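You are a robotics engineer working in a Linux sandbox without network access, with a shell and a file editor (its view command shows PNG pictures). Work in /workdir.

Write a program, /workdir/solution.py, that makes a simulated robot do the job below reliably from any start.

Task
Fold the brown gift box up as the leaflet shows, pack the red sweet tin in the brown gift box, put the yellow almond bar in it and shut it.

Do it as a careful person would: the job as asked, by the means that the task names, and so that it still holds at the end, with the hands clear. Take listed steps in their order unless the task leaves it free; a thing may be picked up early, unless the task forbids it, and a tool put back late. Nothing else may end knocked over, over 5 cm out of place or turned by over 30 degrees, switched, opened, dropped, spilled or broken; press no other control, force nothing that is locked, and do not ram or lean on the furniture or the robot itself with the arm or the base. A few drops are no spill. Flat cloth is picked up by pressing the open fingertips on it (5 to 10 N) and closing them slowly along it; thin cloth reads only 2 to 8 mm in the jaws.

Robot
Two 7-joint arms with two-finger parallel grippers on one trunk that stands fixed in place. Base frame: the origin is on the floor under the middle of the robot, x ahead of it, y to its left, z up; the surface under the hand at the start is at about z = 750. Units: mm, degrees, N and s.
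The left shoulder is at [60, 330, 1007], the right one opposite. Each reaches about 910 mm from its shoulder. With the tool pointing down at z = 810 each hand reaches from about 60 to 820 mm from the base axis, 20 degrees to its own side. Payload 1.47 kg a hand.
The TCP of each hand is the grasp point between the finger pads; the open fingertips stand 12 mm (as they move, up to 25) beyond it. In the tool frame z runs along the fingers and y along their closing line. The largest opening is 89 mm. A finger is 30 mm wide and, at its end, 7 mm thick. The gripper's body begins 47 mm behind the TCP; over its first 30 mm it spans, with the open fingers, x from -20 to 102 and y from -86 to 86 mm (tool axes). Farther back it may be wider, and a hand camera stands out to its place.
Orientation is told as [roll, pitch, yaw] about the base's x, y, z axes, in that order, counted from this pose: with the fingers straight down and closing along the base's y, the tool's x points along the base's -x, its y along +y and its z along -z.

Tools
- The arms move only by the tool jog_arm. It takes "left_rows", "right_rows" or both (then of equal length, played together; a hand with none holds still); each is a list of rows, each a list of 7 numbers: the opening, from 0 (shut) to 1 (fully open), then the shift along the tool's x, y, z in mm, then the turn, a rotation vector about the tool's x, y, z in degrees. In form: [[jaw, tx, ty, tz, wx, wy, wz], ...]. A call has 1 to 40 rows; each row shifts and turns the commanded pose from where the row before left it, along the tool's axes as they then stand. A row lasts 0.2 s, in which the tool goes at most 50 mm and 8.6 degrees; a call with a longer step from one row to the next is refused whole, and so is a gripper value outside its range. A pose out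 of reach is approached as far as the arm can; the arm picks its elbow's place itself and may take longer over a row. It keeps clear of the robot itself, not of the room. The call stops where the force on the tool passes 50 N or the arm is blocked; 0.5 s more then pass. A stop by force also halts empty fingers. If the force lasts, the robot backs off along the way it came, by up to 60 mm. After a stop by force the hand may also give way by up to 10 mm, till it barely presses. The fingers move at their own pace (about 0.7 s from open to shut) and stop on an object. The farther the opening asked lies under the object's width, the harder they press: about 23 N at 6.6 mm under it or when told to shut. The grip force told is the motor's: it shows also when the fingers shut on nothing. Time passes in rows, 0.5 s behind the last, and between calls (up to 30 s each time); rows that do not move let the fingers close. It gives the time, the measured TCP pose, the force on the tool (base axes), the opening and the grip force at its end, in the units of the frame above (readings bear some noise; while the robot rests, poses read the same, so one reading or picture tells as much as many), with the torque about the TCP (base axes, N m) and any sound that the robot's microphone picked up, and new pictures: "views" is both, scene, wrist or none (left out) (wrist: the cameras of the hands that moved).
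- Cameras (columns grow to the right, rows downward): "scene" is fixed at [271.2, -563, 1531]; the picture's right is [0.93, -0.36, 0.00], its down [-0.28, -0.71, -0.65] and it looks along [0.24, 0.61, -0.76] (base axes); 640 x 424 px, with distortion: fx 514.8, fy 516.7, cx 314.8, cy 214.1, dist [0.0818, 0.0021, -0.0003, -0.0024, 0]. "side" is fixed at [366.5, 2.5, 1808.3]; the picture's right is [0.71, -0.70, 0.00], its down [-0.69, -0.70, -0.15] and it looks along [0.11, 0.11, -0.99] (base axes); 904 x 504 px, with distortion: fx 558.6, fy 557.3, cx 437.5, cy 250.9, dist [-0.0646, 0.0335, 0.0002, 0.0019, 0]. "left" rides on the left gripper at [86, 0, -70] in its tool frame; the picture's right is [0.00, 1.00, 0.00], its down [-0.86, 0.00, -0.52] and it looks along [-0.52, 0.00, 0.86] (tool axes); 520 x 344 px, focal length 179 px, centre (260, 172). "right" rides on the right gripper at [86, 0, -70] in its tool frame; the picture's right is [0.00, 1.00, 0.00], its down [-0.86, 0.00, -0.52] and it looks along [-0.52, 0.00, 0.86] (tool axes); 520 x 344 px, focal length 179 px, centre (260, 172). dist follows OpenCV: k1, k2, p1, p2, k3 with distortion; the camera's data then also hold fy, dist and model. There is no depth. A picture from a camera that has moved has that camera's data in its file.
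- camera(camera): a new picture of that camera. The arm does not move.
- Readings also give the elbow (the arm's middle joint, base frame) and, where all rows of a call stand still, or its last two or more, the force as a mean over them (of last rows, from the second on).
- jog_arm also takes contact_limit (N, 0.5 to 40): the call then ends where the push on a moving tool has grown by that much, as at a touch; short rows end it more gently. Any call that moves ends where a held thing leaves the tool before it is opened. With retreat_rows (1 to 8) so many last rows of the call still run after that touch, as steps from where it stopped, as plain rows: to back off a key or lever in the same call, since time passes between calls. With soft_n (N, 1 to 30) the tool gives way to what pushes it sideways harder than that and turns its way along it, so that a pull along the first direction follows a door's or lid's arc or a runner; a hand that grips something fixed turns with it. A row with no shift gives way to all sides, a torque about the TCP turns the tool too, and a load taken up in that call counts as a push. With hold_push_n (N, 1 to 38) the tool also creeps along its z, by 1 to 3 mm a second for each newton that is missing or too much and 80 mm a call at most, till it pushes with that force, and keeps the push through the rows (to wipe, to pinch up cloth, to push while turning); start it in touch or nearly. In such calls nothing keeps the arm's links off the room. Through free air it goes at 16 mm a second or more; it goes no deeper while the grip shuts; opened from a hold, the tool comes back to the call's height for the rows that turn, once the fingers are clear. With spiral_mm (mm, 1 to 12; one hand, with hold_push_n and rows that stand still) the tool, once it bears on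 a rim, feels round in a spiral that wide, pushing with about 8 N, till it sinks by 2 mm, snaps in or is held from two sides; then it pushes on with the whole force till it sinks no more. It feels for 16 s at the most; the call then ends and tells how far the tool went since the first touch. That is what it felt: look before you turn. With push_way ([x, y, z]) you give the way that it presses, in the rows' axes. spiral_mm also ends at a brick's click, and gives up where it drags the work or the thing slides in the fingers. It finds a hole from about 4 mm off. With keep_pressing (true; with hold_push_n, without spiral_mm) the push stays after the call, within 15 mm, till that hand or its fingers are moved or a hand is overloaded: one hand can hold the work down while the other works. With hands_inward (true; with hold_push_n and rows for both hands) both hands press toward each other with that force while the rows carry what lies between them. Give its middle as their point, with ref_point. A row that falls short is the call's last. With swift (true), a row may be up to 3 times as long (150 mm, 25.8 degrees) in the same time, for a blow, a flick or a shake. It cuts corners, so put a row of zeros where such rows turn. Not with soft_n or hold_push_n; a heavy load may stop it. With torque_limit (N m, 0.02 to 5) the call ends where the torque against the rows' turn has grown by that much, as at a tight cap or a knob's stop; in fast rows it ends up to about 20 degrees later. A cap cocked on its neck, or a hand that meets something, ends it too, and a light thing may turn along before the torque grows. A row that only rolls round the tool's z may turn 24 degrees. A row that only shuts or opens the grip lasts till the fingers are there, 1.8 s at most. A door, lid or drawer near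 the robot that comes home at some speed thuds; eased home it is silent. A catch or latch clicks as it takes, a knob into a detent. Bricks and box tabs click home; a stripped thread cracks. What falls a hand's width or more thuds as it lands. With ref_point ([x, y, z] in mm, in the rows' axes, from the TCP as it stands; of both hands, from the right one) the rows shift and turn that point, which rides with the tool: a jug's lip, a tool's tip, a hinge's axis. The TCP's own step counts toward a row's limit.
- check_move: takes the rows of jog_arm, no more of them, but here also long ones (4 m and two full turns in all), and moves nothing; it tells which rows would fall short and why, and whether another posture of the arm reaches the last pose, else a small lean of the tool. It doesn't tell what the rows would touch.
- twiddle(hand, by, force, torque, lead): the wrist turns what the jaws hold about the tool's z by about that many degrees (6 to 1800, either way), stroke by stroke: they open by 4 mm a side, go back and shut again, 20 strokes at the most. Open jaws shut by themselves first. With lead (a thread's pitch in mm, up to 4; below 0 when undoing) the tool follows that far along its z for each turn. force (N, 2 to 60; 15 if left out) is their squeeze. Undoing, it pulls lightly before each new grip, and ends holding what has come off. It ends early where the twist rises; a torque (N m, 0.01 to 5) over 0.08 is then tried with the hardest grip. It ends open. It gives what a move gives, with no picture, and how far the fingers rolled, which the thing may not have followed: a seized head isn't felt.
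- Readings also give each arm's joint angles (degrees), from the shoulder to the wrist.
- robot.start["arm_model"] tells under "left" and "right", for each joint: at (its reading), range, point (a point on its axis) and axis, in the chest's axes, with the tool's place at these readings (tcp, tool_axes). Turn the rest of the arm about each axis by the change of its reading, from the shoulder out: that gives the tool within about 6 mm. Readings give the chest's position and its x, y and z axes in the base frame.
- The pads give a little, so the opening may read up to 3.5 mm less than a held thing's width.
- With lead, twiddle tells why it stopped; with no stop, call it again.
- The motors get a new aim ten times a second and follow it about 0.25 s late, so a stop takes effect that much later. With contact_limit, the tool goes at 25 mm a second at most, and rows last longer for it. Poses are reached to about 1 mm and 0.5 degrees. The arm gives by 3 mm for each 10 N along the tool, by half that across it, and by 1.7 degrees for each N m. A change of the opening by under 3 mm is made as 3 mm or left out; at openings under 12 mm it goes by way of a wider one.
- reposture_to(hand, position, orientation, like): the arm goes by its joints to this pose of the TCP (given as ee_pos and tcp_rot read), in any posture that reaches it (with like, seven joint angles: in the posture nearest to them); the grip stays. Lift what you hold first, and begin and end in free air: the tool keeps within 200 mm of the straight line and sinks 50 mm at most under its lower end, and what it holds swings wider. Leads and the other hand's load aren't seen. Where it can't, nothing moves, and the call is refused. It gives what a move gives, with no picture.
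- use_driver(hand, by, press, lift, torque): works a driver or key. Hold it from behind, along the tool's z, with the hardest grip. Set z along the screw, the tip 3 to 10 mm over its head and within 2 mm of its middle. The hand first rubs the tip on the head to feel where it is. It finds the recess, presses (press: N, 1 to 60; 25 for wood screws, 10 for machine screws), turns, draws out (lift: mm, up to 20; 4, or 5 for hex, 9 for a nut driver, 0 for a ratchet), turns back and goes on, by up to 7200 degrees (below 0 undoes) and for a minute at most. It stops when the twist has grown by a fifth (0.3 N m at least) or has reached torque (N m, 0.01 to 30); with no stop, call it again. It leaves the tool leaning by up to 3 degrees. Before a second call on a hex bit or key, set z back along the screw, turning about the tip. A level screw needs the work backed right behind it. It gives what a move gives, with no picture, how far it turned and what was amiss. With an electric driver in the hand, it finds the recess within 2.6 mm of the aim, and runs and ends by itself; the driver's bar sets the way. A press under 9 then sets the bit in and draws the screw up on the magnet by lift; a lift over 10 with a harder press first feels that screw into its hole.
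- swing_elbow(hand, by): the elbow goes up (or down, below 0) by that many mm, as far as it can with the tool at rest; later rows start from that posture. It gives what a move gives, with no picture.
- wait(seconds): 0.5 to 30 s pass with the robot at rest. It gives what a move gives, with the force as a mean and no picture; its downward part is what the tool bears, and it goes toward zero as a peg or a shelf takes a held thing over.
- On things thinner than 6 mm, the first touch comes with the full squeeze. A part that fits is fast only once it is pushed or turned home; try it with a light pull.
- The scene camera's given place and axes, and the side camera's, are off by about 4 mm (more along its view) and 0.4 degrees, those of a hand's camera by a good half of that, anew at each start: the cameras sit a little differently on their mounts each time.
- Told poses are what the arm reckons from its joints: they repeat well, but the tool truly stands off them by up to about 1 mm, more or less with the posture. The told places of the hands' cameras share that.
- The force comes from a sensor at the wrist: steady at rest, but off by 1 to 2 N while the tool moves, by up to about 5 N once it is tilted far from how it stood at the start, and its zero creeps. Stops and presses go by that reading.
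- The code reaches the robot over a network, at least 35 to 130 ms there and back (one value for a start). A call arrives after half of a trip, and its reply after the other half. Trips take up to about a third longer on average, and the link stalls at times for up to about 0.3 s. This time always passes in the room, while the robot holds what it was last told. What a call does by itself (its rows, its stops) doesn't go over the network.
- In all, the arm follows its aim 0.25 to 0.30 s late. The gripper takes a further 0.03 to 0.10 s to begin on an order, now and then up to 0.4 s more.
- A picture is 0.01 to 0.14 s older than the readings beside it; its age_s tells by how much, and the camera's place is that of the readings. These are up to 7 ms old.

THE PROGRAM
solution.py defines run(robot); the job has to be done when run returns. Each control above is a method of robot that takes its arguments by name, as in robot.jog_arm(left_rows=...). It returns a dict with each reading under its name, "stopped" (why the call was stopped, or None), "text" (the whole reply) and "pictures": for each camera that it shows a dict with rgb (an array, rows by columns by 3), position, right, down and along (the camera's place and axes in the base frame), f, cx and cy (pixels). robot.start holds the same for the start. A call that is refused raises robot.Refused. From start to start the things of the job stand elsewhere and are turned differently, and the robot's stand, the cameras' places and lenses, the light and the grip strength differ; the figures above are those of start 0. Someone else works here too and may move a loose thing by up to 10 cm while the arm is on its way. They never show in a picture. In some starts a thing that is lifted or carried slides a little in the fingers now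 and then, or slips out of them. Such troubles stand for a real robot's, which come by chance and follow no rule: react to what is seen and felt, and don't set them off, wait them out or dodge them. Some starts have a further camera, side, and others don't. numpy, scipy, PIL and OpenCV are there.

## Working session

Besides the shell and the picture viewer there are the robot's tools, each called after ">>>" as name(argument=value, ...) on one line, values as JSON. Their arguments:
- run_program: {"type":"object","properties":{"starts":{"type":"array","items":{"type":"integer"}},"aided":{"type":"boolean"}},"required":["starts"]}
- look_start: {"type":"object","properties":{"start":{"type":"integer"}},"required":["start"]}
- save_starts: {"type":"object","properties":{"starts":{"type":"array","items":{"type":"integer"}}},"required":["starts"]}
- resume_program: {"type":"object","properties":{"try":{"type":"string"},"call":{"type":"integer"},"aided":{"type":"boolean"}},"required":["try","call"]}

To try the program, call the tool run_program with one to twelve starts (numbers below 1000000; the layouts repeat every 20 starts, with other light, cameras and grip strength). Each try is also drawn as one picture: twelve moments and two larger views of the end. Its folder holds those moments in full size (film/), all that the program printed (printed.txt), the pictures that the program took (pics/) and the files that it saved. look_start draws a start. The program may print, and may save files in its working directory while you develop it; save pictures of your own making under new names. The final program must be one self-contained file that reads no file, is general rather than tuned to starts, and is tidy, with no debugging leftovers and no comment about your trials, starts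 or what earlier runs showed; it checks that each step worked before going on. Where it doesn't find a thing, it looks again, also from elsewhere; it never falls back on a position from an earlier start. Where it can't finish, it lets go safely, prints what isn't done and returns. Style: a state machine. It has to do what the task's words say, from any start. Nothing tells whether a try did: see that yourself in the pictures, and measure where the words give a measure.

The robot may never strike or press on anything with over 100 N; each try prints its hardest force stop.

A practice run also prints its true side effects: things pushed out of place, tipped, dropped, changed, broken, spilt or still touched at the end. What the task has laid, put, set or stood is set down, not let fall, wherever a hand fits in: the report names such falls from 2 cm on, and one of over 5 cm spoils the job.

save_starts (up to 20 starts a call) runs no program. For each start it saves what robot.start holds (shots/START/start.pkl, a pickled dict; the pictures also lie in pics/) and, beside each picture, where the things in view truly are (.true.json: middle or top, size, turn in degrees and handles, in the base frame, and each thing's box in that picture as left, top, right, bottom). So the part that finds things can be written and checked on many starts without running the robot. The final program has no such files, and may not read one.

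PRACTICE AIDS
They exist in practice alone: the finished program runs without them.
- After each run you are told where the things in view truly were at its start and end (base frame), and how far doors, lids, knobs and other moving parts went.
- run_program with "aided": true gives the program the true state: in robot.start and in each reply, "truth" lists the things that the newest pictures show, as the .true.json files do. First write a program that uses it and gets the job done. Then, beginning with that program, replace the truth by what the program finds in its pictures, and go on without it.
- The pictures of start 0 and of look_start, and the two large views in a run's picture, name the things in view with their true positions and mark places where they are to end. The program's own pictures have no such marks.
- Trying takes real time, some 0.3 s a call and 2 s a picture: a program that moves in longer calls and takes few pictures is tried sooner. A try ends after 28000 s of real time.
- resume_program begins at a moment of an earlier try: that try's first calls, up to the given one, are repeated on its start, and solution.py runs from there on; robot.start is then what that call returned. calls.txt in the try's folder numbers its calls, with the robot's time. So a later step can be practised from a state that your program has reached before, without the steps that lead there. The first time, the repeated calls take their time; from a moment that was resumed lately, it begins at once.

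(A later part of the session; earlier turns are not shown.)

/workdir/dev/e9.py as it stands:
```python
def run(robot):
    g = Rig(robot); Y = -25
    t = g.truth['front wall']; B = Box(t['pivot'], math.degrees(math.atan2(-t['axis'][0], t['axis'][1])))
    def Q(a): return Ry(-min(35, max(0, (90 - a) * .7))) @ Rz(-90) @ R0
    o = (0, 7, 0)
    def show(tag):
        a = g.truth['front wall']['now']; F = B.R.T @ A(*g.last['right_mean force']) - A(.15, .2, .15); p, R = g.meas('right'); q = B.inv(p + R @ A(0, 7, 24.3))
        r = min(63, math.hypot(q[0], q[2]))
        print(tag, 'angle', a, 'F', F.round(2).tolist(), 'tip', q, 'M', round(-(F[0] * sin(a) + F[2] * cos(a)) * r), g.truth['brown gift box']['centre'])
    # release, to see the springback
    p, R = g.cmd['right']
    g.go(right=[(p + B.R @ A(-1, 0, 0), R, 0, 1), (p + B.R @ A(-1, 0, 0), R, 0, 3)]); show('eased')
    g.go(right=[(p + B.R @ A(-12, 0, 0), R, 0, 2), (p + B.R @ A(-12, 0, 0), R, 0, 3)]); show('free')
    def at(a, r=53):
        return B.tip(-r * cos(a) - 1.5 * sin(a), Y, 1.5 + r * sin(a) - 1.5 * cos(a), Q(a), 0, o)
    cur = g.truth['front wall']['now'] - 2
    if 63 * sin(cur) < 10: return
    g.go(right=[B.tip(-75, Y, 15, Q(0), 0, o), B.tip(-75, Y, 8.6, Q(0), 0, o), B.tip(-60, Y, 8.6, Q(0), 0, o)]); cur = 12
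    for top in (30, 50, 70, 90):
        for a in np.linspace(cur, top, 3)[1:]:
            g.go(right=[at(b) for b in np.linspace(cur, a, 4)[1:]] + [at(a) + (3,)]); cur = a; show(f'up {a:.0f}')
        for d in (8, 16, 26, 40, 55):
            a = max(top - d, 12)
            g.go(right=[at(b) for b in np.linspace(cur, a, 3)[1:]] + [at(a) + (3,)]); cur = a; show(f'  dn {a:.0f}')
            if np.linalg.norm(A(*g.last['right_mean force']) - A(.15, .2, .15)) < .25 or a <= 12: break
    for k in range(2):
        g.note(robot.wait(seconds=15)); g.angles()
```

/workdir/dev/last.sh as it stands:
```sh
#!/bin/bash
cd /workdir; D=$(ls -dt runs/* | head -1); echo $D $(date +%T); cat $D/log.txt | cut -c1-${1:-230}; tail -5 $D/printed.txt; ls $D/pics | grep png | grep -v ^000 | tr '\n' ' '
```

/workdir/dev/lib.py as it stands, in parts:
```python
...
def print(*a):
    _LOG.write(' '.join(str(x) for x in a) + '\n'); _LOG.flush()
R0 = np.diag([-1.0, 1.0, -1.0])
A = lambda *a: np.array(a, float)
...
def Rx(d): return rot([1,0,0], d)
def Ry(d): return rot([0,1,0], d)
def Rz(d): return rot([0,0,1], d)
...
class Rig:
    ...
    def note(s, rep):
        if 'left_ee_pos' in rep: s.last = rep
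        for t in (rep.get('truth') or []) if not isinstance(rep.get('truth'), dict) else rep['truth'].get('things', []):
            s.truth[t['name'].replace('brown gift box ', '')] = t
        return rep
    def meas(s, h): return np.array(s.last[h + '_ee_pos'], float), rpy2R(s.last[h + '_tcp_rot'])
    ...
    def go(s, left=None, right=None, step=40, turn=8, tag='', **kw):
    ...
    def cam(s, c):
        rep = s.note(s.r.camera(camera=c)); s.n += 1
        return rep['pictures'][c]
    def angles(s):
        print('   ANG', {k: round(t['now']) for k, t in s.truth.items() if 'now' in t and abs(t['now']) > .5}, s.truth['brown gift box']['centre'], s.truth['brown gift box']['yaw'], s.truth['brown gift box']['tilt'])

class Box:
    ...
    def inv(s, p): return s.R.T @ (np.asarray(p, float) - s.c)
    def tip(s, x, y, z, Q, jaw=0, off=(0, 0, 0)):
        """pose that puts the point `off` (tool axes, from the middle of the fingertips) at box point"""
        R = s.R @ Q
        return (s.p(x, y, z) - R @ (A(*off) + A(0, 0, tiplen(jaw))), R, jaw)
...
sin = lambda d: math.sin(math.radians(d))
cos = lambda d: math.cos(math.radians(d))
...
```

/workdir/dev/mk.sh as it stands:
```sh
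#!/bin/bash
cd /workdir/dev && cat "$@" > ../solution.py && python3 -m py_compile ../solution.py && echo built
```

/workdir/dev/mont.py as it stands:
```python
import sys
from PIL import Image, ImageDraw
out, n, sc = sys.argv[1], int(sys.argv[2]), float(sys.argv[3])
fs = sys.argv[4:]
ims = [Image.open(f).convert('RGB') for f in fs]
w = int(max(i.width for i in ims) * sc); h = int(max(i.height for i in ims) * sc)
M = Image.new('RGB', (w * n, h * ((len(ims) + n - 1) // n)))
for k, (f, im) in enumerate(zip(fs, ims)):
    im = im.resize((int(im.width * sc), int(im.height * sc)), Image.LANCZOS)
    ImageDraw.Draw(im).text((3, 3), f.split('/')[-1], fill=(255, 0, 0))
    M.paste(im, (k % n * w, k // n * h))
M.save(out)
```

```bash
cd /workdir/dev && python3 - <<'EOF'
s=open('e9.py').read()
s=s.replace("    if 63 * sin(cur) < 10: return\n","")
s=s.replace("B.tip(-75, Y, 8.6, Q(0), 0, o), B.tip(-60, Y, 8.6, Q(0), 0, o)]); cur = 12","B.tip(-75, Y, 8.4, Q(0), 0, o), B.tip(-63, Y, 8.4, Q(0), 0, o), B.tip(-58, Y, 12, Q(0), 0, o) + (3,)]); cur = 14; g.angles()")
s=s.replace("    def Q(a):","    if 0: pass\n    def Q(a):")
s=s.replace("def Q(a): return Ry(-min(35, max(0, (90 - a) * .7)))","def Q(a): return Ry(-min(35, max(0, (90 - a) * .7)))")
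s=s.replace("""    g.go(right=[B.tip(-75, Y, 15, Q(0), 0, o), B.tip(-75, Y, 8.4, Q(0), 0, o), B.tip(-63, Y, 8.4, Q(0), 0, o), B.tip(-58, Y, 12, Q(0), 0, o) + (3,)]); cur = 14; g.angles()""",
"""    Q0 = Rz(-90) @ R0
    g.go(right=[B.tip(-68, Y, 15, Q0, 0, o), B.tip(-68, Y, 1, Q0, 0, o), B.tip(-58, Y, 1, Q0, 0, o) + (4,)], tag='under'); g.angles()
    g.go(right=[B.tip(-55.5, Y, 8, Ry(-10) @ Q0, 0, o) + (2,), B.tip(-52, Y, 15, Ry(-25) @ Q0, 0, o) + (2,), at(22)], tag='roll'); g.angles(); cur = 22
    if g.truth['front wall']['now'] < 15: return""")
open('e9.py','w').write(s)
EOF
./mk.sh lib.py e9.py
```

```text
built
```

>>> resume_program(try="009_start0", call=93, aided=true)

```text
start 0: the program ran to its end; ended at 237 s after 31 calls; force stops 0; side effects: gift box is still touched; gift box front is still touched; picture: runs/011_start0/film.png
truly, at the start (base frame, mm): brown gift box middle [467.0, 54.0, 751.0], turned -83.0 degrees; red sweet tin middle [487.0, 353.0, 760.0], turned -94.0 degrees; brown gift box inside top [471.0, 54.0, 753.0], turned -83.0 degrees; yellow almond bar middle [494.0, -253.0, 759.0], turned -91.0 degrees; brown gift box left inner wall middle [442.0, 251.0, 751.0], turned to 0.0 degrees (shut 90.0, open 0.0); brown gift box left wall top middle [447.0, 217.0, 751.0], turned to 0.0 degrees (shut 90.0, open 0.0); brown gift box left outer wall middle [451.0, 183.0, 751.0], turned to 0.0 degrees (shut 90.0, open 0.0); brown gift box left front ear middle [358.0, 165.0, 751.0], turned to -0.0 degrees (shut 90.0, open 0.0); brown gift box left back ear middle [545.0, 188.0, 751.0], turned to 0.0 degrees (shut 90.0, open 0.0); brown gift box right front ear middle [388.0, -80.0, 751.0], turned to -0.0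 degrees (shut 90.0, open 0.0); brown gift box front wall middle [372.0, 42.0, 751.0], turned to 0.0 degrees (shut 90.0, open 0.0); brown gift box right outer wall middle [482.0, -75.0, 751.0], turned to 0.0 degrees (shut 90.0, open 0.0); brown gift box right wall top middle [487.0, -110.0, 751.0], turned to 0.0 degrees (shut 90.0, open 0.0); brown gift box right inner wall middle [491.0, -144.0, 751.0], turned to 0.0 degrees (shut 90.0, open 0.0); brown gift box back wall middle [562.0, 65.0, 751.0], turned to -0.0 degrees (shut 90.0, open 0.0); brown gift box left lid wing middle [643.0, 187.0, 751.0], turned to 0.0 degrees (shut 90.0, open 0.0)
truly, at the end (base frame, mm): brown gift box middle [478.0, 54.0, 751.0], turned -81.0 degrees; red sweet tin middle [487.0, 353.0, 760.0], turned -94.0 degrees; brown gift box inside top [482.0, 55.0, 753.0], turned -81.0 degrees; yellow almond bar middle [494.0, -253.0, 759.0], turned -91.0 degrees; brown gift box front wall middle [390.0, 41.0, 771.0], turned to 38.2 degrees (shut 90.0, open 0.0); brown gift box back wall middle [573.0, 69.0, 751.0], turned to 0.0 degrees (shut 90.0, open 0.0); brown gift box right front ear middle [410.0, -81.0, 770.0], turned to -0.0 degrees (shut 90.0, open 0.0); brown gift box left outer wall middle [458.0, 183.0, 752.0], turned to 0.1 degrees (shut 90.0, open 0.0); brown gift box left back ear middle [552.0, 191.0, 752.0], turned to 0.1 degrees (shut 90.0, open 0.0); brown gift box right outer wall middle [498.0, -74.0, 752.0], turned to 0.0 degrees (shut 90.0, open 0.0); brown gift box right back ear middle [590.0, -54.0, 752.0], turned to 0.0 degrees (shut 90.0, open 0.0); brown gift box left front ear middle [372.0, 163.0, 770.0], turned to -0.0 degrees (shut 90.0, open 0.0); brown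 gift box left wall top middle [453.0, 217.0, 752.0], turned to -0.0 degrees (shut 90.0, open 0.0); brown gift box lid middle [665.0, 83.0, 751.0], turned to -0.0 degrees (shut 90.0, open 0.0); brown gift box right wall top middle [503.0, -109.0, 752.0], turned to -0.0 degrees (shut 90.0, open 0.0); brown gift box left inner wall middle [448.0, 251.0, 752.0], turned to -0.0 degrees (shut 90.0, open 0.0)
truly, parts that move: brown gift box left inner wall turns from 90 (shut) to 0 (open) degrees: 0 at the start, 0 to 0 on the way, -0 at the end; brown gift box left wall top turns from 90 (shut) to 0 (open) degrees: 0 at the start, 0 to 0 on the way, -0 at the end; brown gift box left outer wall turns from 90 (shut) to 0 (open) degrees: 0 at the start, 0 to 0.1 on the way, 0.1 at the end; brown gift box left front ear turns from 90 (shut) to 0 (open) degrees: -0 at the start, -0 to -0 on the way, -0 at the end; brown gift box left back ear turns from 90 (shut) to 0 (open) degrees: 0 at the start, 0 to 0.1 on the way, 0.1 at the end; brown gift box right front ear turns from 90 (shut) to 0 (open) degrees: -0 at the start, -0 to -0 on the way, -0 at the end; brown gift box front wall turns from 90 (shut) to 0 (open) degrees: 0 at the start, 0 to 87.1 on the way, 38.2 at the end; brown gift box right outer wall turns from 90 (shut) to 0 (open) degrees: 0 at the start, 0 to 0 on the way, 0 at the end
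```

```bash
/workdir/dev/last.sh 190
```

```text
runs/011_start0 14:21:27
eased angle 25.2 F [-5.87, 0.3, -2.09] tip [-56.7 -24.9  23.4] M 269 [473.0, 53.0, 751.0]
free angle 7.8 F [-0.07, -0.32, -0.1] tip [-63.6 -24.6  25.9] M 7 [473.0, 53.0, 751.0]
[3] under t=159.7 r p=[345.7   9.6 775.5] err=[-2.4 -0.5  0.3] rerr=0.3 F=[-11.9  -2.6   2.5] w=0.0  
   ANG {'front wall': 5} [474.0, 54.0, 751.0] -82.0 0
[4] roll t=161.5 r p=[345.    8.9 786.1] err=[ 1.2 -0.6  0.3] rerr=0.5 F=[-6.1 -1.8 -0.6] w=0.0  
   ANG {'front wall': 22} [478.0, 54.0, 751.0] -81.0 0
up 26 angle 25.2 F [-5.93, -0.78, -2.07] tip [-47.1 -25.7  23.2] M 231 [478.0, 54.0, 751.0]
up 30 angle 29.0 F [-5.77, -0.89, -2.14] tip [-45.5 -25.6  26.8] M 247 [478.0, 54.0, 751.0]
  dn 22 angle 23.1 F [-4.98, -0.51, -1.44] tip [-48.1 -25.6  20.9] M 172 [478.0, 54.0, 751.0]
  dn 14 angle 16.6 F [-6.98, -1.35, 0.48] tip [-50.4 -25.8  14.4] M 80 [478.0, 54.0, 751.0]
  dn 12 angle 15.9 F [-5.98, -1.31, 0.48] tip [-50.7 -25.7  13.2] M 62 [478.0, 54.0, 751.0]
up 31 angle 30.3 F [-4.81, 0.13, -2.45] tip [-44.7 -25.5  28.2] M 240 [478.0, 54.0, 751.0]
up 50 angle 47.9 F [-5.1, -1.32, -0.79] tip [-33.5 -25.6  42.6] M 234 [478.0, 54.0, 751.0]
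  dn 42 angle 41.9 F [-3.62, -0.01, -0.89] tip [-37.7 -25.4  38. ] M 165 [478.0, 54.0, 751.0]
  dn 34 angle 34.9 F [-3.88, -1.42, 0.2] tip [-42.2 -25.5  32.1] M 109 [478.0, 54.0, 751.0]
  dn 24 angle 26.5 F [-3.9, -1.47, 0.47] tip [-46.9 -25.6  24.1] M 70 [478.0, 54.0, 751.0]
  dn 12 angle 15.9 F [-6.03, -1.59, 1.55] tip [-50.9 -25.7  13.2] M 9 [478.0, 54.0, 751.0]
up 41 angle 40.4 F [-3.83, -0.03, -1.22] tip [-38.6 -25.3  37. ] M 183 [478.0, 54.0, 751.0]
up 70 angle 68.0 F [-3.74, 0.4, -0.06] tip [-17.  -25.   53.7] M 197 [478.0, 54.0, 751.0]
  dn 62 angle 61.3 F [-3.29, -0.03, 0.95] tip [-23.  -25.2  50.2] M 134 [478.0, 54.0, 751.0]
  dn 54 angle 54.2 F [-3.12, -0.28, 0.88] tip [-28.8 -25.1  46.3] M 110 [478.0, 54.0, 751.0]
  dn 44 angle 46.1 F [-2.27, 0.1, -0.36] tip [-34.9 -25.   40.4] M 101 [478.0, 54.0, 751.0]
  dn 30 angle 34.0 F [-3.26, -0.38, 1.61] tip [-43.1 -25.3  29.8] M 25 [478.0, 54.0, 751.0]
  dn 15 angle 20.2 F [-6.85, -1.32, 3.0] tip [-49.9 -25.2  16.7] M -24 [478.0, 54.0, 751.0]
up 52 angle 53.1 F [-4.37, -0.08, 1.23] tip [-29.7 -25.3  45.7] M 150 [478.0, 54.0, 751.0]
up 90 angle 87.1 F [-3.3, 0.64, 0.93] tip [  1.7 -25.1  57.9] M 188 [478.0, 54.0, 751.0]
  dn 82 angle 80.3 F [-2.54, -0.18, -0.12] tip [ -5.2 -25.8  56.9] M 144 [478.0, 54.0, 751.0]
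  dn 74 angle 73.0 F [-2.06, -0.14, -0.26] tip [-12.5 -25.8  54.8] M 115 [478.0, 54.0, 751.0]
  dn 64 angle 64.6 F [-1.76, -0.57, -0.07] tip [-20.1 -25.5  51.5] M 89 [478.0, 54.0, 751.0]
  dn 50 angle 51.3 F [-1.39, 0.34, -0.29] tip [-31.  -25.1  44.2] M 68 [478.0, 54.0, 751.0]
  dn 35 angle 38.3 F [-1.28, -0.86, 0.67] tip [-40.1 -25.5  33.6] M 14 [478.0, 54.0, 751.0]
   ANG {'front wall': 38} [478.0, 54.0, 751.0] -81.0 0
   ANG {'front wall': 38} [478.0, 54.0, 751.0] -81.0 0ls: cannot access 'runs/011_start0/pics': No such file or directory
```

```bash
cd /workdir/dev && cat > e10.py <<'EOF'

def run(robot):
    g = Rig(robot); Y = -25
    def hinge():
        t = g.truth['front wall']; return Box(t['pivot'], math.degrees(math.atan2(-t['axis'][0], t['axis'][1])))
    B = hinge()
    def Q(a): return Ry(-min(35, max(10, (110 - a) * .5))) @ Rz(-90) @ R0
    o = (0, 7, 0)
    def show(tag):
        a = g.truth['front wall']['now']; F = B.R.T @ A(*g.last['right_mean force']) - A(.15, .2, .15); p, R = g.meas('right'); q = B.inv(p + R @ A(0, 7, 24.3))
        r = min(63, math.hypot(q[0], q[2]))
        print(tag, 'angle', a, 'F', F.round(2).tolist(), 'tip', q, 'M', round(-(F[0] * sin(a) + F[2] * cos(a)) * r), g.truth['brown gift box']['centre'], g.truth['brown gift box']['tilt'])
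    def at(a, r=54):
        return B.tip(-r * cos(a) - 1.5 * sin(a), Y, 1.5 + r * sin(a) - 1.5 * cos(a), Q(a), 0, o)
    g.go(right=[B.tip(-70, Y, 40, Q(0), 0, o)]); g.angles()
    p, R = g.cmd['left']; j = .3
    QL = Rx(-50) @ Rz(90) @ R0; off = (-15, 0, 0)
    g.go(left=[(p + A(0, 0, 15), R, j), B.tip(175, -10, 15, QL, j, off), B.tip(175, -10, 6, QL, j, off)])
    g.go(left=[g.cmd['left'] + (j, 6)], hold_push_n=30, keep_pressing=True, push_way=list((B.R @ QL).T @ A(0, 0, -1)), tag='hold')
    cur = 30
    for top, hold in ((110, 0), (130, 0), (150, 0), (170, 0), (170, 30), (178, 0)):
        g.go(right=[at(b) for b in np.linspace(cur, top, 2 + int((top - cur) / 8))] + [at(top) + (3,)]); show(f'up {top}')
        if hold:
            g.note(robot.wait(seconds=hold)); show('held')
        cur = top
        while cur > 40:
            a = cur - 20
            g.go(right=[at(b) for b in np.linspace(cur, a, 3)[1:]] + [at(a) + (3,)]); cur = a; show(f'  dn {a:.0f}')
            if g.truth['front wall']['now'] > a + 7: break
    for k in range(2):
        g.note(robot.wait(seconds=20)); g.angles()
    g.cam('scene'); g.cam('right')
EOF
./mk.sh lib.py e10.py; tail -1 /workdir/runs/011*/calls.txt
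```

```text
built
124 237.3 s wait
```

>>> resume_program(try="011_start0", call=122, aided=true)

```text
start 0: the program ran to its end; ended at 351 s after 40 calls; force stops 0; side effects: gift box is still touched; gift box front is still touched; picture: runs/012_start0/film.png
truly, at the start (base frame, mm): brown gift box middle [467.0, 54.0, 751.0], turned -83.0 degrees; red sweet tin middle [487.0, 353.0, 760.0], turned -94.0 degrees; brown gift box inside top [471.0, 54.0, 753.0], turned -83.0 degrees; yellow almond bar middle [494.0, -253.0, 759.0], turned -91.0 degrees; brown gift box left inner wall middle [442.0, 251.0, 751.0], turned to 0.0 degrees (shut 90.0, open 0.0); brown gift box left wall top middle [447.0, 217.0, 751.0], turned to 0.0 degrees (shut 90.0, open 0.0); brown gift box left outer wall middle [451.0, 183.0, 751.0], turned to 0.0 degrees (shut 90.0, open 0.0); brown gift box left front ear middle [358.0, 165.0, 751.0], turned to -0.0 degrees (shut 90.0, open 0.0); brown gift box left back ear middle [545.0, 188.0, 751.0], turned to 0.0 degrees (shut 90.0, open 0.0); brown gift box right front ear middle [388.0, -80.0, 751.0], turned to -0.0 degrees (shut 90.0, open 0.0); brown gift box front wall middle [372.0, 42.0, 751.0], turned to 0.0 degrees (shut 90.0, open 0.0); brown gift box right outer wall middle [482.0, -75.0, 751.0], turned to 0.0 degrees (shut 90.0, open 0.0); brown gift box right wall top middle [487.0, -110.0, 751.0], turned to 0.0 degrees (shut 90.0, open 0.0); brown gift box right inner wall middle [491.0, -144.0, 751.0], turned to 0.0 degrees (shut 90.0, open 0.0); brown gift box back wall middle [562.0, 65.0, 751.0], turned to -0.0 degrees (shut 90.0, open 0.0); brown gift box left lid wing middle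 [643.0, 187.0, 751.0], turned to 0.0 degrees (shut 90.0, open 0.0)
truly, at the end (base frame, mm): brown gift box middle [486.0, 53.0, 751.0], turned -81.0 degrees; red sweet tin middle [487.0, 353.0, 760.0], turned -94.0 degrees; brown gift box inside top [490.0, 53.0, 753.0], turned -81.0 degrees; yellow almond bar middle [494.0, -253.0, 759.0], turned -91.0 degrees; brown gift box front wall middle [438.0, 46.0, 779.0], turned to 119.9 degrees (shut 90.0, open 0.0); brown gift box back wall middle [581.0, 67.0, 752.0], turned to 0.1 degrees (shut 90.0, open 0.0); brown gift box right front ear middle [438.0, -71.0, 788.0], turned to -44.6 degrees (shut 90.0, open 0.0); brown gift box left outer wall middle [466.0, 181.0, 752.0], turned to 0.3 degrees (shut 90.0, open 0.0); brown gift box left back ear middle [561.0, 189.0, 752.0], turned to 0.1 degrees (shut 90.0, open 0.0); brown gift box right outer wall middle [506.0, -76.0, 752.0], turned to 0.7 degrees (shut 90.0, open 0.0); brown gift box left front ear middle [403.0, 157.0, 788.0], turned to -44.6 degrees (shut 90.0, open 0.0); brown gift box right back ear middle [598.0, -55.0, 752.0], turned to 0.2 degrees (shut 90.0, open 0.0); brown gift box lid middle [673.0, 82.0, 752.0], turned to -0.1 degrees (shut 90.0, open 0.0); brown gift box left wall top middle [461.0, 216.0, 752.0], turned to -0.0 degrees (shut 90.0, open 0.0); brown gift box right wall top middle [511.0, -110.0, 752.0], turned to -0.0 degrees (shut 90.0, open 0.0); brown gift box left lid wing middle [658.0, 191.0, 752.0], turned to 0.0 degrees (shut 90.0, open 0.0)
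truly, parts that move: brown gift box left inner wall turns from 90 (shut) to 0 (open) degrees: 0 at the start, 0 to 0 on the way, -0 at the end; brown gift box left wall top turns from 90 (shut) to 0 (open) degrees: 0 at the start, 0 to 0 on the way, -0 at the end; brown gift box left outer wall turns from 90 (shut) to 0 (open) degrees: 0 at the start, 0 to 0.3 on the way, 0.3 at the end; brown gift box left front ear turns from 90 (shut) to 0 (open) degrees: -0 at the start, -78.9 to -0 on the way, -44.6 at the end; brown gift box left back ear turns from 90 (shut) to 0 (open) degrees: 0 at the start, 0 to 0.1 on the way, 0.1 at the end; brown gift box right front ear turns from 90 (shut) to 0 (open) degrees: -0 at the start, -78.9 to -0 on the way, -44.6 at the end; brown gift box front wall turns from 90 (shut) to 0 (open) degrees: 0 at the start, 0 to 161.8 on the way, 119.9 at the end; brown gift box right outer wall turns from 90 (shut) to 0 (open) degrees: 0 at the start, 0 to 0.7 on the way, 0.7 at the end
```

```bash
/workdir/dev/last.sh 190
```

```text
runs/012_start0 14:33:46
   ANG {'front wall': 38} [478.0, 54.0, 751.0] -81.0 0
[2]  t=208.2 l p=[518.1  66.8 780.7] err=[-70.   -2.8  -2.7] rerr=1.3 F=[-2.6  1.8  3.2] w=26.4 STOP row 3 (left hand): the held thing left the tool; t 
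[3] hold t=210.1 l p=[518.3  66.9 779.8] err=[ 0.2  0.1 -0.9] rerr=0.8 F=[-9.4  8.6 30.6] w=27.9  
up 110 angle 109.2 F [-3.03, -0.94, 0.07] tip [ 17.  -24.7  51.5] M 157 [482.0, 53.0, 751.0] 0
  dn 90 angle 92.1 F [-2.06, -0.33, 0.69] tip [ -1.2 -24.9  55.6] M 116 [482.0, 53.0, 751.0] 0
  dn 70 angle 73.2 F [-1.14, -0.54, -0.21] tip [-19.6 -25.2  50.8] M 63 [482.0, 53.0, 751.0] 0
  dn 50 angle 55.6 F [-0.23, -0.32, -0.42] tip [-35.  -25.2  41.2] M 23 [482.0, 53.0, 751.0] 0
  dn 30 angle 55.6 F [-0.08, -0.23, -0.33] tip [-46.7 -25.2  27.2] M 14 [482.0, 53.0, 751.0] 0
up 130 angle 126.6 F [-3.35, -1.13, 0.84] tip [ 34.1 -24.5  43.3] M 176 [482.0, 52.0, 751.0] 0
  dn 110 angle 109.5 F [-1.89, -0.45, 0.81] tip [ 17.7 -24.8  52.2] M 113 [482.0, 52.0, 751.0] 0
  dn 90 angle 92.1 F [-1.34, -0.87, 0.39] tip [ -0.9 -25.   54.6] M 74 [482.0, 52.0, 751.0] 0
  dn 70 angle 72.9 F [-0.75, -0.26, -0.22] tip [-19.7 -25.2  51.3] M 43 [482.0, 52.0, 751.0] 0
  dn 50 angle 65.3 F [-0.32, -0.36, -0.28] tip [-35.  -25.1  41. ] M 22 [482.0, 52.0, 751.0] 0
up 150 angle 143.4 F [-8.15, -3.94, 9.56] tip [ 45.6 -24.9  32.4] M 701 [482.0, 52.0, 751.0] 0
  dn 130 angle 126.9 F [-1.46, -0.04, 1.34] tip [ 34.6 -24.8  43.1] M 109 [482.0, 52.0, 751.0] 0
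  dn 110 angle 109.0 F [-1.7, -0.37, -0.25] tip [ 17.4 -25.3  51.9] M 84 [482.0, 52.0, 751.0] 0
  dn 90 angle 92.2 F [-1.06, -0.43, 0.32] tip [ -0.7 -25.5  55.2] M 59 [482.0, 52.0, 751.0] 0
  dn 70 angle 75.1 F [-0.35, -0.28, -0.13] tip [-18.9 -24.9  51.2] M 21 [482.0, 52.0, 751.0] 0
  dn 50 angle 75.1 F [-0.45, -0.57, -0.31] tip [-35.  -25.2  41.6] M 28 [482.0, 52.0, 751.0] 0
[20]  t=248.6 r p=[462.5  27.3 795.1] err=[ 2.4  1.8 10.1] rerr=0.5 F=[-3.6 -1.3  5.2] w=0.0 STOP row 20 (left hand): the held thing left the tool;  
up 170 angle 157.2 F [-9.94, -5.27, 21.98] tip [ 55.7 -23.5  22.4] M 1447 [485.0, 53.0, 751.0] 0
  dn 150 angle 146.2 F [-0.61, -0.31, 2.5] tip [ 47.9 -24.9  29.5] M 136 [485.0, 53.0, 751.0] 0
  dn 130 angle 124.8 F [-1.77, -0.53, 0.02] tip [ 34.4 -25.3  41.9] M 79 [485.0, 53.0, 751.0] 0
  dn 110 angle 106.8 F [-0.85, -0.2, 0.1] tip [ 18.  -25.5  50.4] M 45 [485.0, 53.0, 751.0] 0
  dn 90 angle 88.7 F [-0.53, -0.24, -0.19] tip [ -0.6 -26.   53.5] M 29 [486.0, 53.0, 751.0] 0
  dn 70 angle 84.8 F [-0.2, -0.37, -0.12] tip [-18.8 -25.3  49.9] M 11 [486.0, 53.0, 751.0] 0
up 170 angle 160.5 F [-8.26, -4.83, 16.07] tip [ 53.5 -25.1  18.1] M 1011 [486.0, 53.0, 751.0] 0
held angle 160.6 F [-7.77, -4.58, 15.81] tip [ 53.9 -25.   18.1] M 995 [486.0, 53.0, 751.0] 0
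  dn 150 angle 146.0 F [-0.49, -0.64, 1.98] tip [ 46.5 -24.9  28.5] M 105 [486.0, 53.0, 751.0] 0
  dn 130 angle 124.0 F [-1.07, -0.66, 0.07] tip [ 34.1 -25.4  41.6] M 50 [486.0, 53.0, 751.0] 0
  dn 110 angle 106.3 F [-0.79, -0.37, -0.05] tip [ 17.9 -24.9  50.7] M 40 [486.0, 53.0, 751.0] 0
  dn 90 angle 96.2 F [-0.21, -0.43, -0.06] tip [ -0.7 -25.2  53.9] M 11 [486.0, 53.0, 751.0] 0
  dn 70 angle 96.2 F [-0.54, -0.32, -0.11] tip [-19.2 -24.7  49.9] M 28 [486.0, 53.0, 751.0] 0
[32]  t=304.5 r p=[460.3  25.7 789.3] err=[-0.8  0.  11.8] rerr=0.1 F=[-14.7 -11.6  29.8] w=0.0  
up 178 angle 161.8 F [-16.47, -9.59, 29.77] tip [ 53.1 -24.9  16.6] M 1860 [486.0, 53.0, 751.0] 0
  dn 158 angle 155.2 F [-1.43, -0.74, 3.69] tip [ 50.8 -24.9  22.1] M 219 [486.0, 53.0, 751.0] 0
  dn 138 angle 132.9 F [-1.36, 0.24, 0.71] tip [ 39.2 -25.5  36. ] M 79 [486.0, 53.0, 751.0] 0
  dn 118 angle 128.9 F [-0.16, -0.36, -0.08] tip [ 24.9 -25.   47.6] M 4 [486.0, 53.0, 751.0] 0
   ANG {'front wall': 129, 'right front ear': -45, 'right outer wall': 1, 'left front ear': -45} [486.0, 53.0, 751.0] -81.0 0
   ANG {'front wall': 129, 'right front ear': -45, 'right outer wall': 1, 'left front ear': -45} [486.0, 53.0, 751.0] -81.0 0
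201_scene.png 202_right.png 
```

```bash
cd /workdir
for d in runs/*; do echo $d $(stat -c %y $d/solution.py | cut -c12-19) $(stat -c %y $d/film.png | cut -c12-19) $(stat -c %w $d | cut -c12-19) $(tail -1 $d/calls.txt); done; stat -c %y solution.py; python3 dev/mont.py w/m.png 2 1.3 runs/012_start0/pics/*png
```

```text
runs/002_start0 13:11:27 00:00:00 13:11:27 11 17.3 s camera
runs/003_start0 13:15:03 00:00:00 13:15:03 14 21.9 s camera
runs/004_start0 13:17:03 00:00:00 13:17:03 20 28.8 s camera
runs/005_start0 13:20:38 00:00:00 13:20:38 19 28.5 s camera
runs/006_start0 13:24:41 00:00:00 13:24:41 41 62.6 s camera
runs/007_start0 13:37:05 00:00:00 13:37:05 50 90.6 s jog_arm
runs/008_start0 13:43:32 00:00:00 13:43:32 63 134.2 s camera
runs/009_start0 13:52:41 00:00:00 13:52:41 93 154.7 s jog_arm
runs/010_start0 14:07:08 00:00:00 14:07:08 95 157.8 s jog_arm
runs/011_start0 14:17:21 00:00:00 14:17:21 124 237.3 s wait
runs/012_start0 14:22:08 00:00:00 14:22:08 162 351.1 s camera
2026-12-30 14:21:50.679442899 +0000
```

View /workdir/w/m.png

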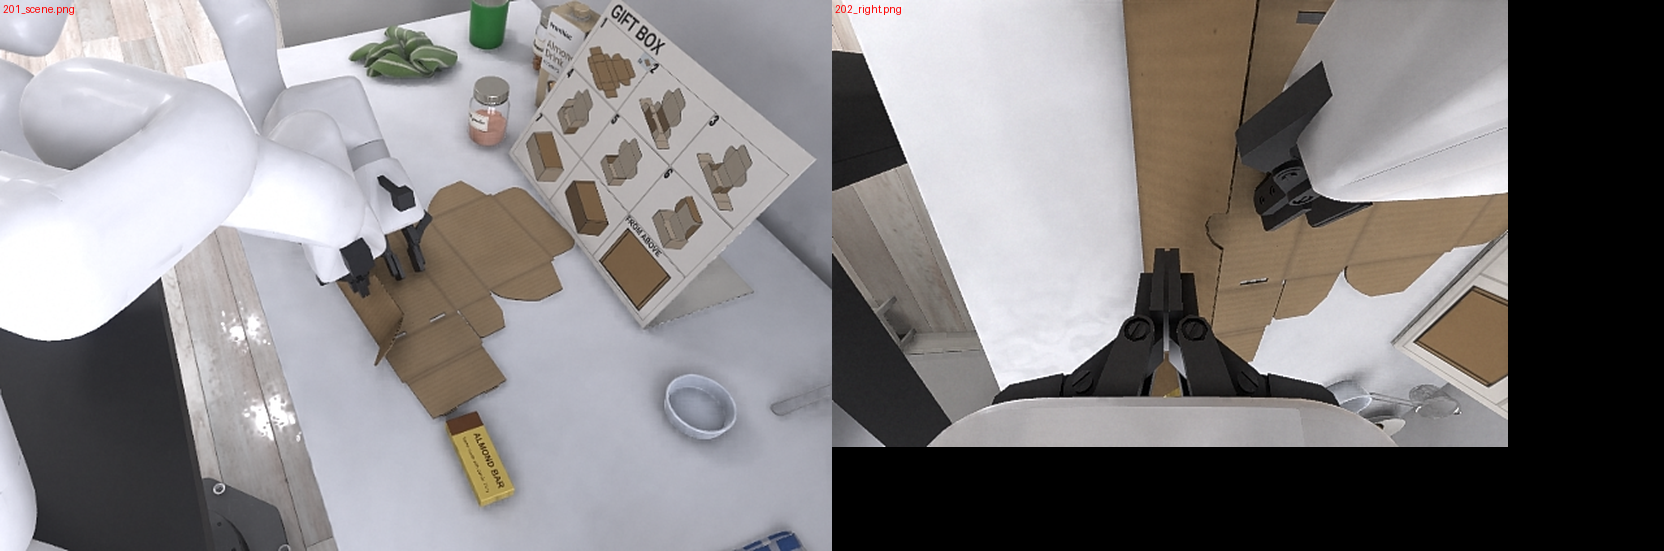

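```bash
cd /workdir
cat > dev/rect.py <<'EOF'
import numpy as np, cv2, json, pickle, math
def project(pic, P):
    d = P - np.asarray(pic['position']); z = d @ np.asarray(pic['along']); x = d @ np.asarray(pic['right']) / z; y = d @ np.asarray(pic['down']) / z
    if 'dist' in pic:
        k1, k2, p1, p2, k3 = pic['dist']; r2 = x * x + y * y; f = 1 + r2 * (k1 + r2 * (k2 + r2 * k3))
        x, y = x * f + 2 * p1 * x * y + p2 * (r2 + 2 * x * x), y * f + p1 * (r2 + 2 * y * y) + 2 * p2 * x * y
    return np.stack([pic['cx'] + pic['f'] * x, pic['cy'] + pic.get('fy', pic['f']) * y], -1)
S = 3.0; X0, X1, Y0, Y1 = -145, 320, -250, 250
def rect(pic, c, yaw):
    ys, xs = np.meshgrid(np.arange(Y1, Y0, -1 / S), np.arange(X1, X0, -1 / S))
    a = math.radians(yaw)
    P = np.stack([c[0] + xs * math.cos(a) - ys * math.sin(a), c[1] + xs * math.sin(a) + ys * math.cos(a), 0 * xs + 752.0], -1)
    uv = project(pic, P).astype(np.float32) - 0.5
    return cv2.remap(pic['rgb'], uv[..., 0], uv[..., 1], cv2.INTER_CUBIC)
if __name__ == '__main__':
    ims = []; ref = None
    for s in range(20):
        st = pickle.load(open(f'shots/{s}/start.pkl', 'rb'))
        T = {t['name']: t for t in json.load(open(f'shots/{s}/pics/000_side.true.json'))['things']}
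        b = T['brown gift box']
        for cam in ('side', 'left', 'right'):
            ims.append(rect(st['pictures'][cam], b['centre'], b['yaw'] + 90))
    feat = lambda im: cv2.GaussianBlur(np.clip((im[..., 0].astype(np.float32) - im[..., 2]) / (im[..., 0] + 10.0), 0, .3).astype(np.float32), (0, 0), 2)
    med = np.median(np.array(ims[::2]), 0).astype(np.uint8); ref = feat(med); out = []
    for im in ims:
        W = np.eye(2, 3, dtype=np.float32)
        try:
            cc, W = cv2.findTransformECC(cv2.resize(ref, None, fx=.25, fy=.25), cv2.resize(feat(im), None, fx=.25, fy=.25), W, cv2.MOTION_EUCLIDEAN, (3, 40, 1e-5))
        except cv2.error: continue
        W[:, 2] *= 4
        if cc > .8: out.append(cv2.warpAffine(im, W, im.shape[1::-1], flags=cv2.INTER_CUBIC | cv2.WARP_INVERSE_MAP))
    print(len(out))
    med = np.median(np.array(out), 0).astype(np.uint8); np.save('w/blank.npy', med)
    m = (feat(med) > 0.14).astype(np.uint8)
    cs, _ = cv2.findContours(m, cv2.RETR_EXTERNAL, cv2.CHAIN_APPROX_NONE); c = max(cs, key=len)
    print([(round(X1 - v / S, 1), round(Y1 - u / S, 1)) for u, v in cv2.approxPolyDP(c, 1.6, True)[:, 0].tolist()])
    g = cv2.cvtColor(med, cv2.COLOR_RGB2GRAY).astype(float)
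    prof = g[int((X1 - 12) * S):int((X1 + 12) * S)].mean(0); d = prof - cv2.GaussianBlur(prof[None], (0, 0), 12)[0]
    print('Y creases', [round(Y1 - i / S, 1) for i in range(5, len(d) - 5) if d[i] == d[i - 5:i + 6].min() and d[i] < -1.5])
    prof = g[:, int((Y1 - 60) * S):int((Y1 + 60) * S)].mean(1); d = prof - cv2.GaussianBlur(prof[None], (0, 0), 12)[0]
    print('X creases', [round(X1 - i / S, 1) for i in range(5, len(d) - 5) if d[i] == d[i - 5:i + 6].min() and d[i] < -1.5])
    v = med.copy()
    for x in range(-140, 320, 20): cv2.putText(v, str(x), (2, int((X1 - x) * S) + 4), 0, .45, (0, 0, 255)); v[int((X1 - x) * S), 40::4] = (0, 0, 255)
    for y in range(-240, 250, 20): cv2.putText(v, str(y), (int((Y1 - y) * S) - 12, 12), 0, .45, (0, 0, 255)); v[20::4, int((Y1 - y) * S)] = (0, 0, 255)
    cv2.imwrite('w/m.png', v[:, :int(270 * S), ::-1])
EOF
python3 dev/rect.py
```

```text
59
[(307.3, -70.7), (310.3, -62.3), (309.7, -60.3), (310.3, -56.0), (309.7, -48.7), (310.3, -45.3), (310.0, -21.7), (310.7, -20.7), (310.7, -14.7), (309.7, -9.7), (310.3, -2.3), (309.7, 5.0), (310.3, 7.3), (309.7, 13.3), (310.3, 53.3), (308.7, 68.3), (304.3, 75.0), (302.3, 77.0), (295.0, 80.7), (290.0, 82.0), (257.7, 82.3), (255.7, 83.0), (253.0, 86.3), (247.3, 89.0), (245.0, 92.3), (229.7, 134.7), (225.7, 140.0), (223.3, 140.7), (186.0, 141.0), (180.7, 139.7), (168.7, 133.0), (153.7, 123.0), (145.0, 115.3), (138.3, 108.0), (134.3, 102.3), (131.3, 95.3), (129.7, 94.0), (127.7, 94.0), (125.7, 96.0), (124.7, 99.3), (122.7, 130.7), (109.7, 153.3), (107.3, 154.7), (78.0, 155.0), (73.0, 154.3), (68.3, 152.0), (66.3, 152.7), (65.0, 159.7), (61.7, 163.3), (60.7, 167.7), (61.0, 180.7), (59.0, 209.3), (59.0, 222.0), (58.0, 227.0), (56.3, 229.0), (48.3, 229.3), (43.3, 232.3), (26.0, 232.0), (20.0, 229.3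), (-17.7, 229.0), (-26.3, 232.0), (-43.3, 231.7), (-47.3, 229.3), (-56.7, 228.3), (-58.0, 225.7), (-61.3, 164.0), (-64.7, 160.0), (-66.0, 152.3), (-67.3, 151.3), (-72.3, 154.3), (-104.7, 154.7), (-108.3, 154.0), (-111.3, 150.3), (-121.3, 132.3), (-123.0, 126.7), (-124.7, 98.3), (-126.7, 93.7), (-127.0, 14.7), (-126.3, 11.3), (-121.3, 8.3), (-118.0, 5.0), (-116.3, -1.0), (-118.3, -6.3), (-120.7, -8.7), (-125.3, -11.3), (-127.0, -13.7), (-127.0, -90.3), (-126.3, -95.0), (-124.3, -100.3), (-122.3, -129.0), (-119.0, -137.0), (-108.7, -154.3), (-104.7, -155.0), (-83.7, -154.7), (-80.3, -155.3), (-77.7, -154.7), (-72.3, -155.0), (-68.3, -152.7), (-66.3, -153.3), (-65.0, -160.3), (-62.7, -163.0), (-61.0, -167.0), (-58.3, -226.3), (-56.3, -229.0), (-53.7, -229.7), (-49.3, -229.3), (-43.0, -232.3), (-25.0, -232.7), (-21.7, -231.3), (-20.0, -229.7), (19.0, -229.7), (23.7, -232.3), (39.7, -232.7), (44.0, -232.0), (47.7, -229.7), (57.0, -228.7), (59.0, -222.7), (61.3, -165.3), (65.0, -160.7), (66.0, -154.3), (67.7, -153.0), (73.3, -155.3), (81.3, -155.7), (90.3, -155.0), (105.3, -155.3), (108.3, -154.7), (111.7, -151.0), (123.0, -129.0), (123.3, -116.7), (124.7, -111.0), (124.7, -100.3), (126.0, -96.3), (128.0, -94.3), (130.7, -96.3), (134.3, -103.7), (140.0, -112.0), (147.3, -119.0), (160.0, -128.7), (181.3, -140.7), (184.7, -141.3), (223.0, -141.3), (226.0, -140.0), (229.0, -137.3), (233.7, -122.3), (237.7, -113.0), (238.7, -107.7), (240.3, -105.3), (241.3, -99.0), (243.7, -96.0), (244.3, -92.0), (246.0, -90.3), (251.7, -87.3), (253.0, -85.0), (257.3, -83.0), (285.0, -83.3), (293.7, -81.7), (302.3, -77.0)]
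Y creases [227.7, 167.7, 159.3, 142.3, 127.0, 119.3, 111.3, 96.7, -99.7, -162.7, -169.3, -227.3]
X creases [306.7, 251.0, 126.7, 64.0, -64.0, -115.3, -125.3]
```

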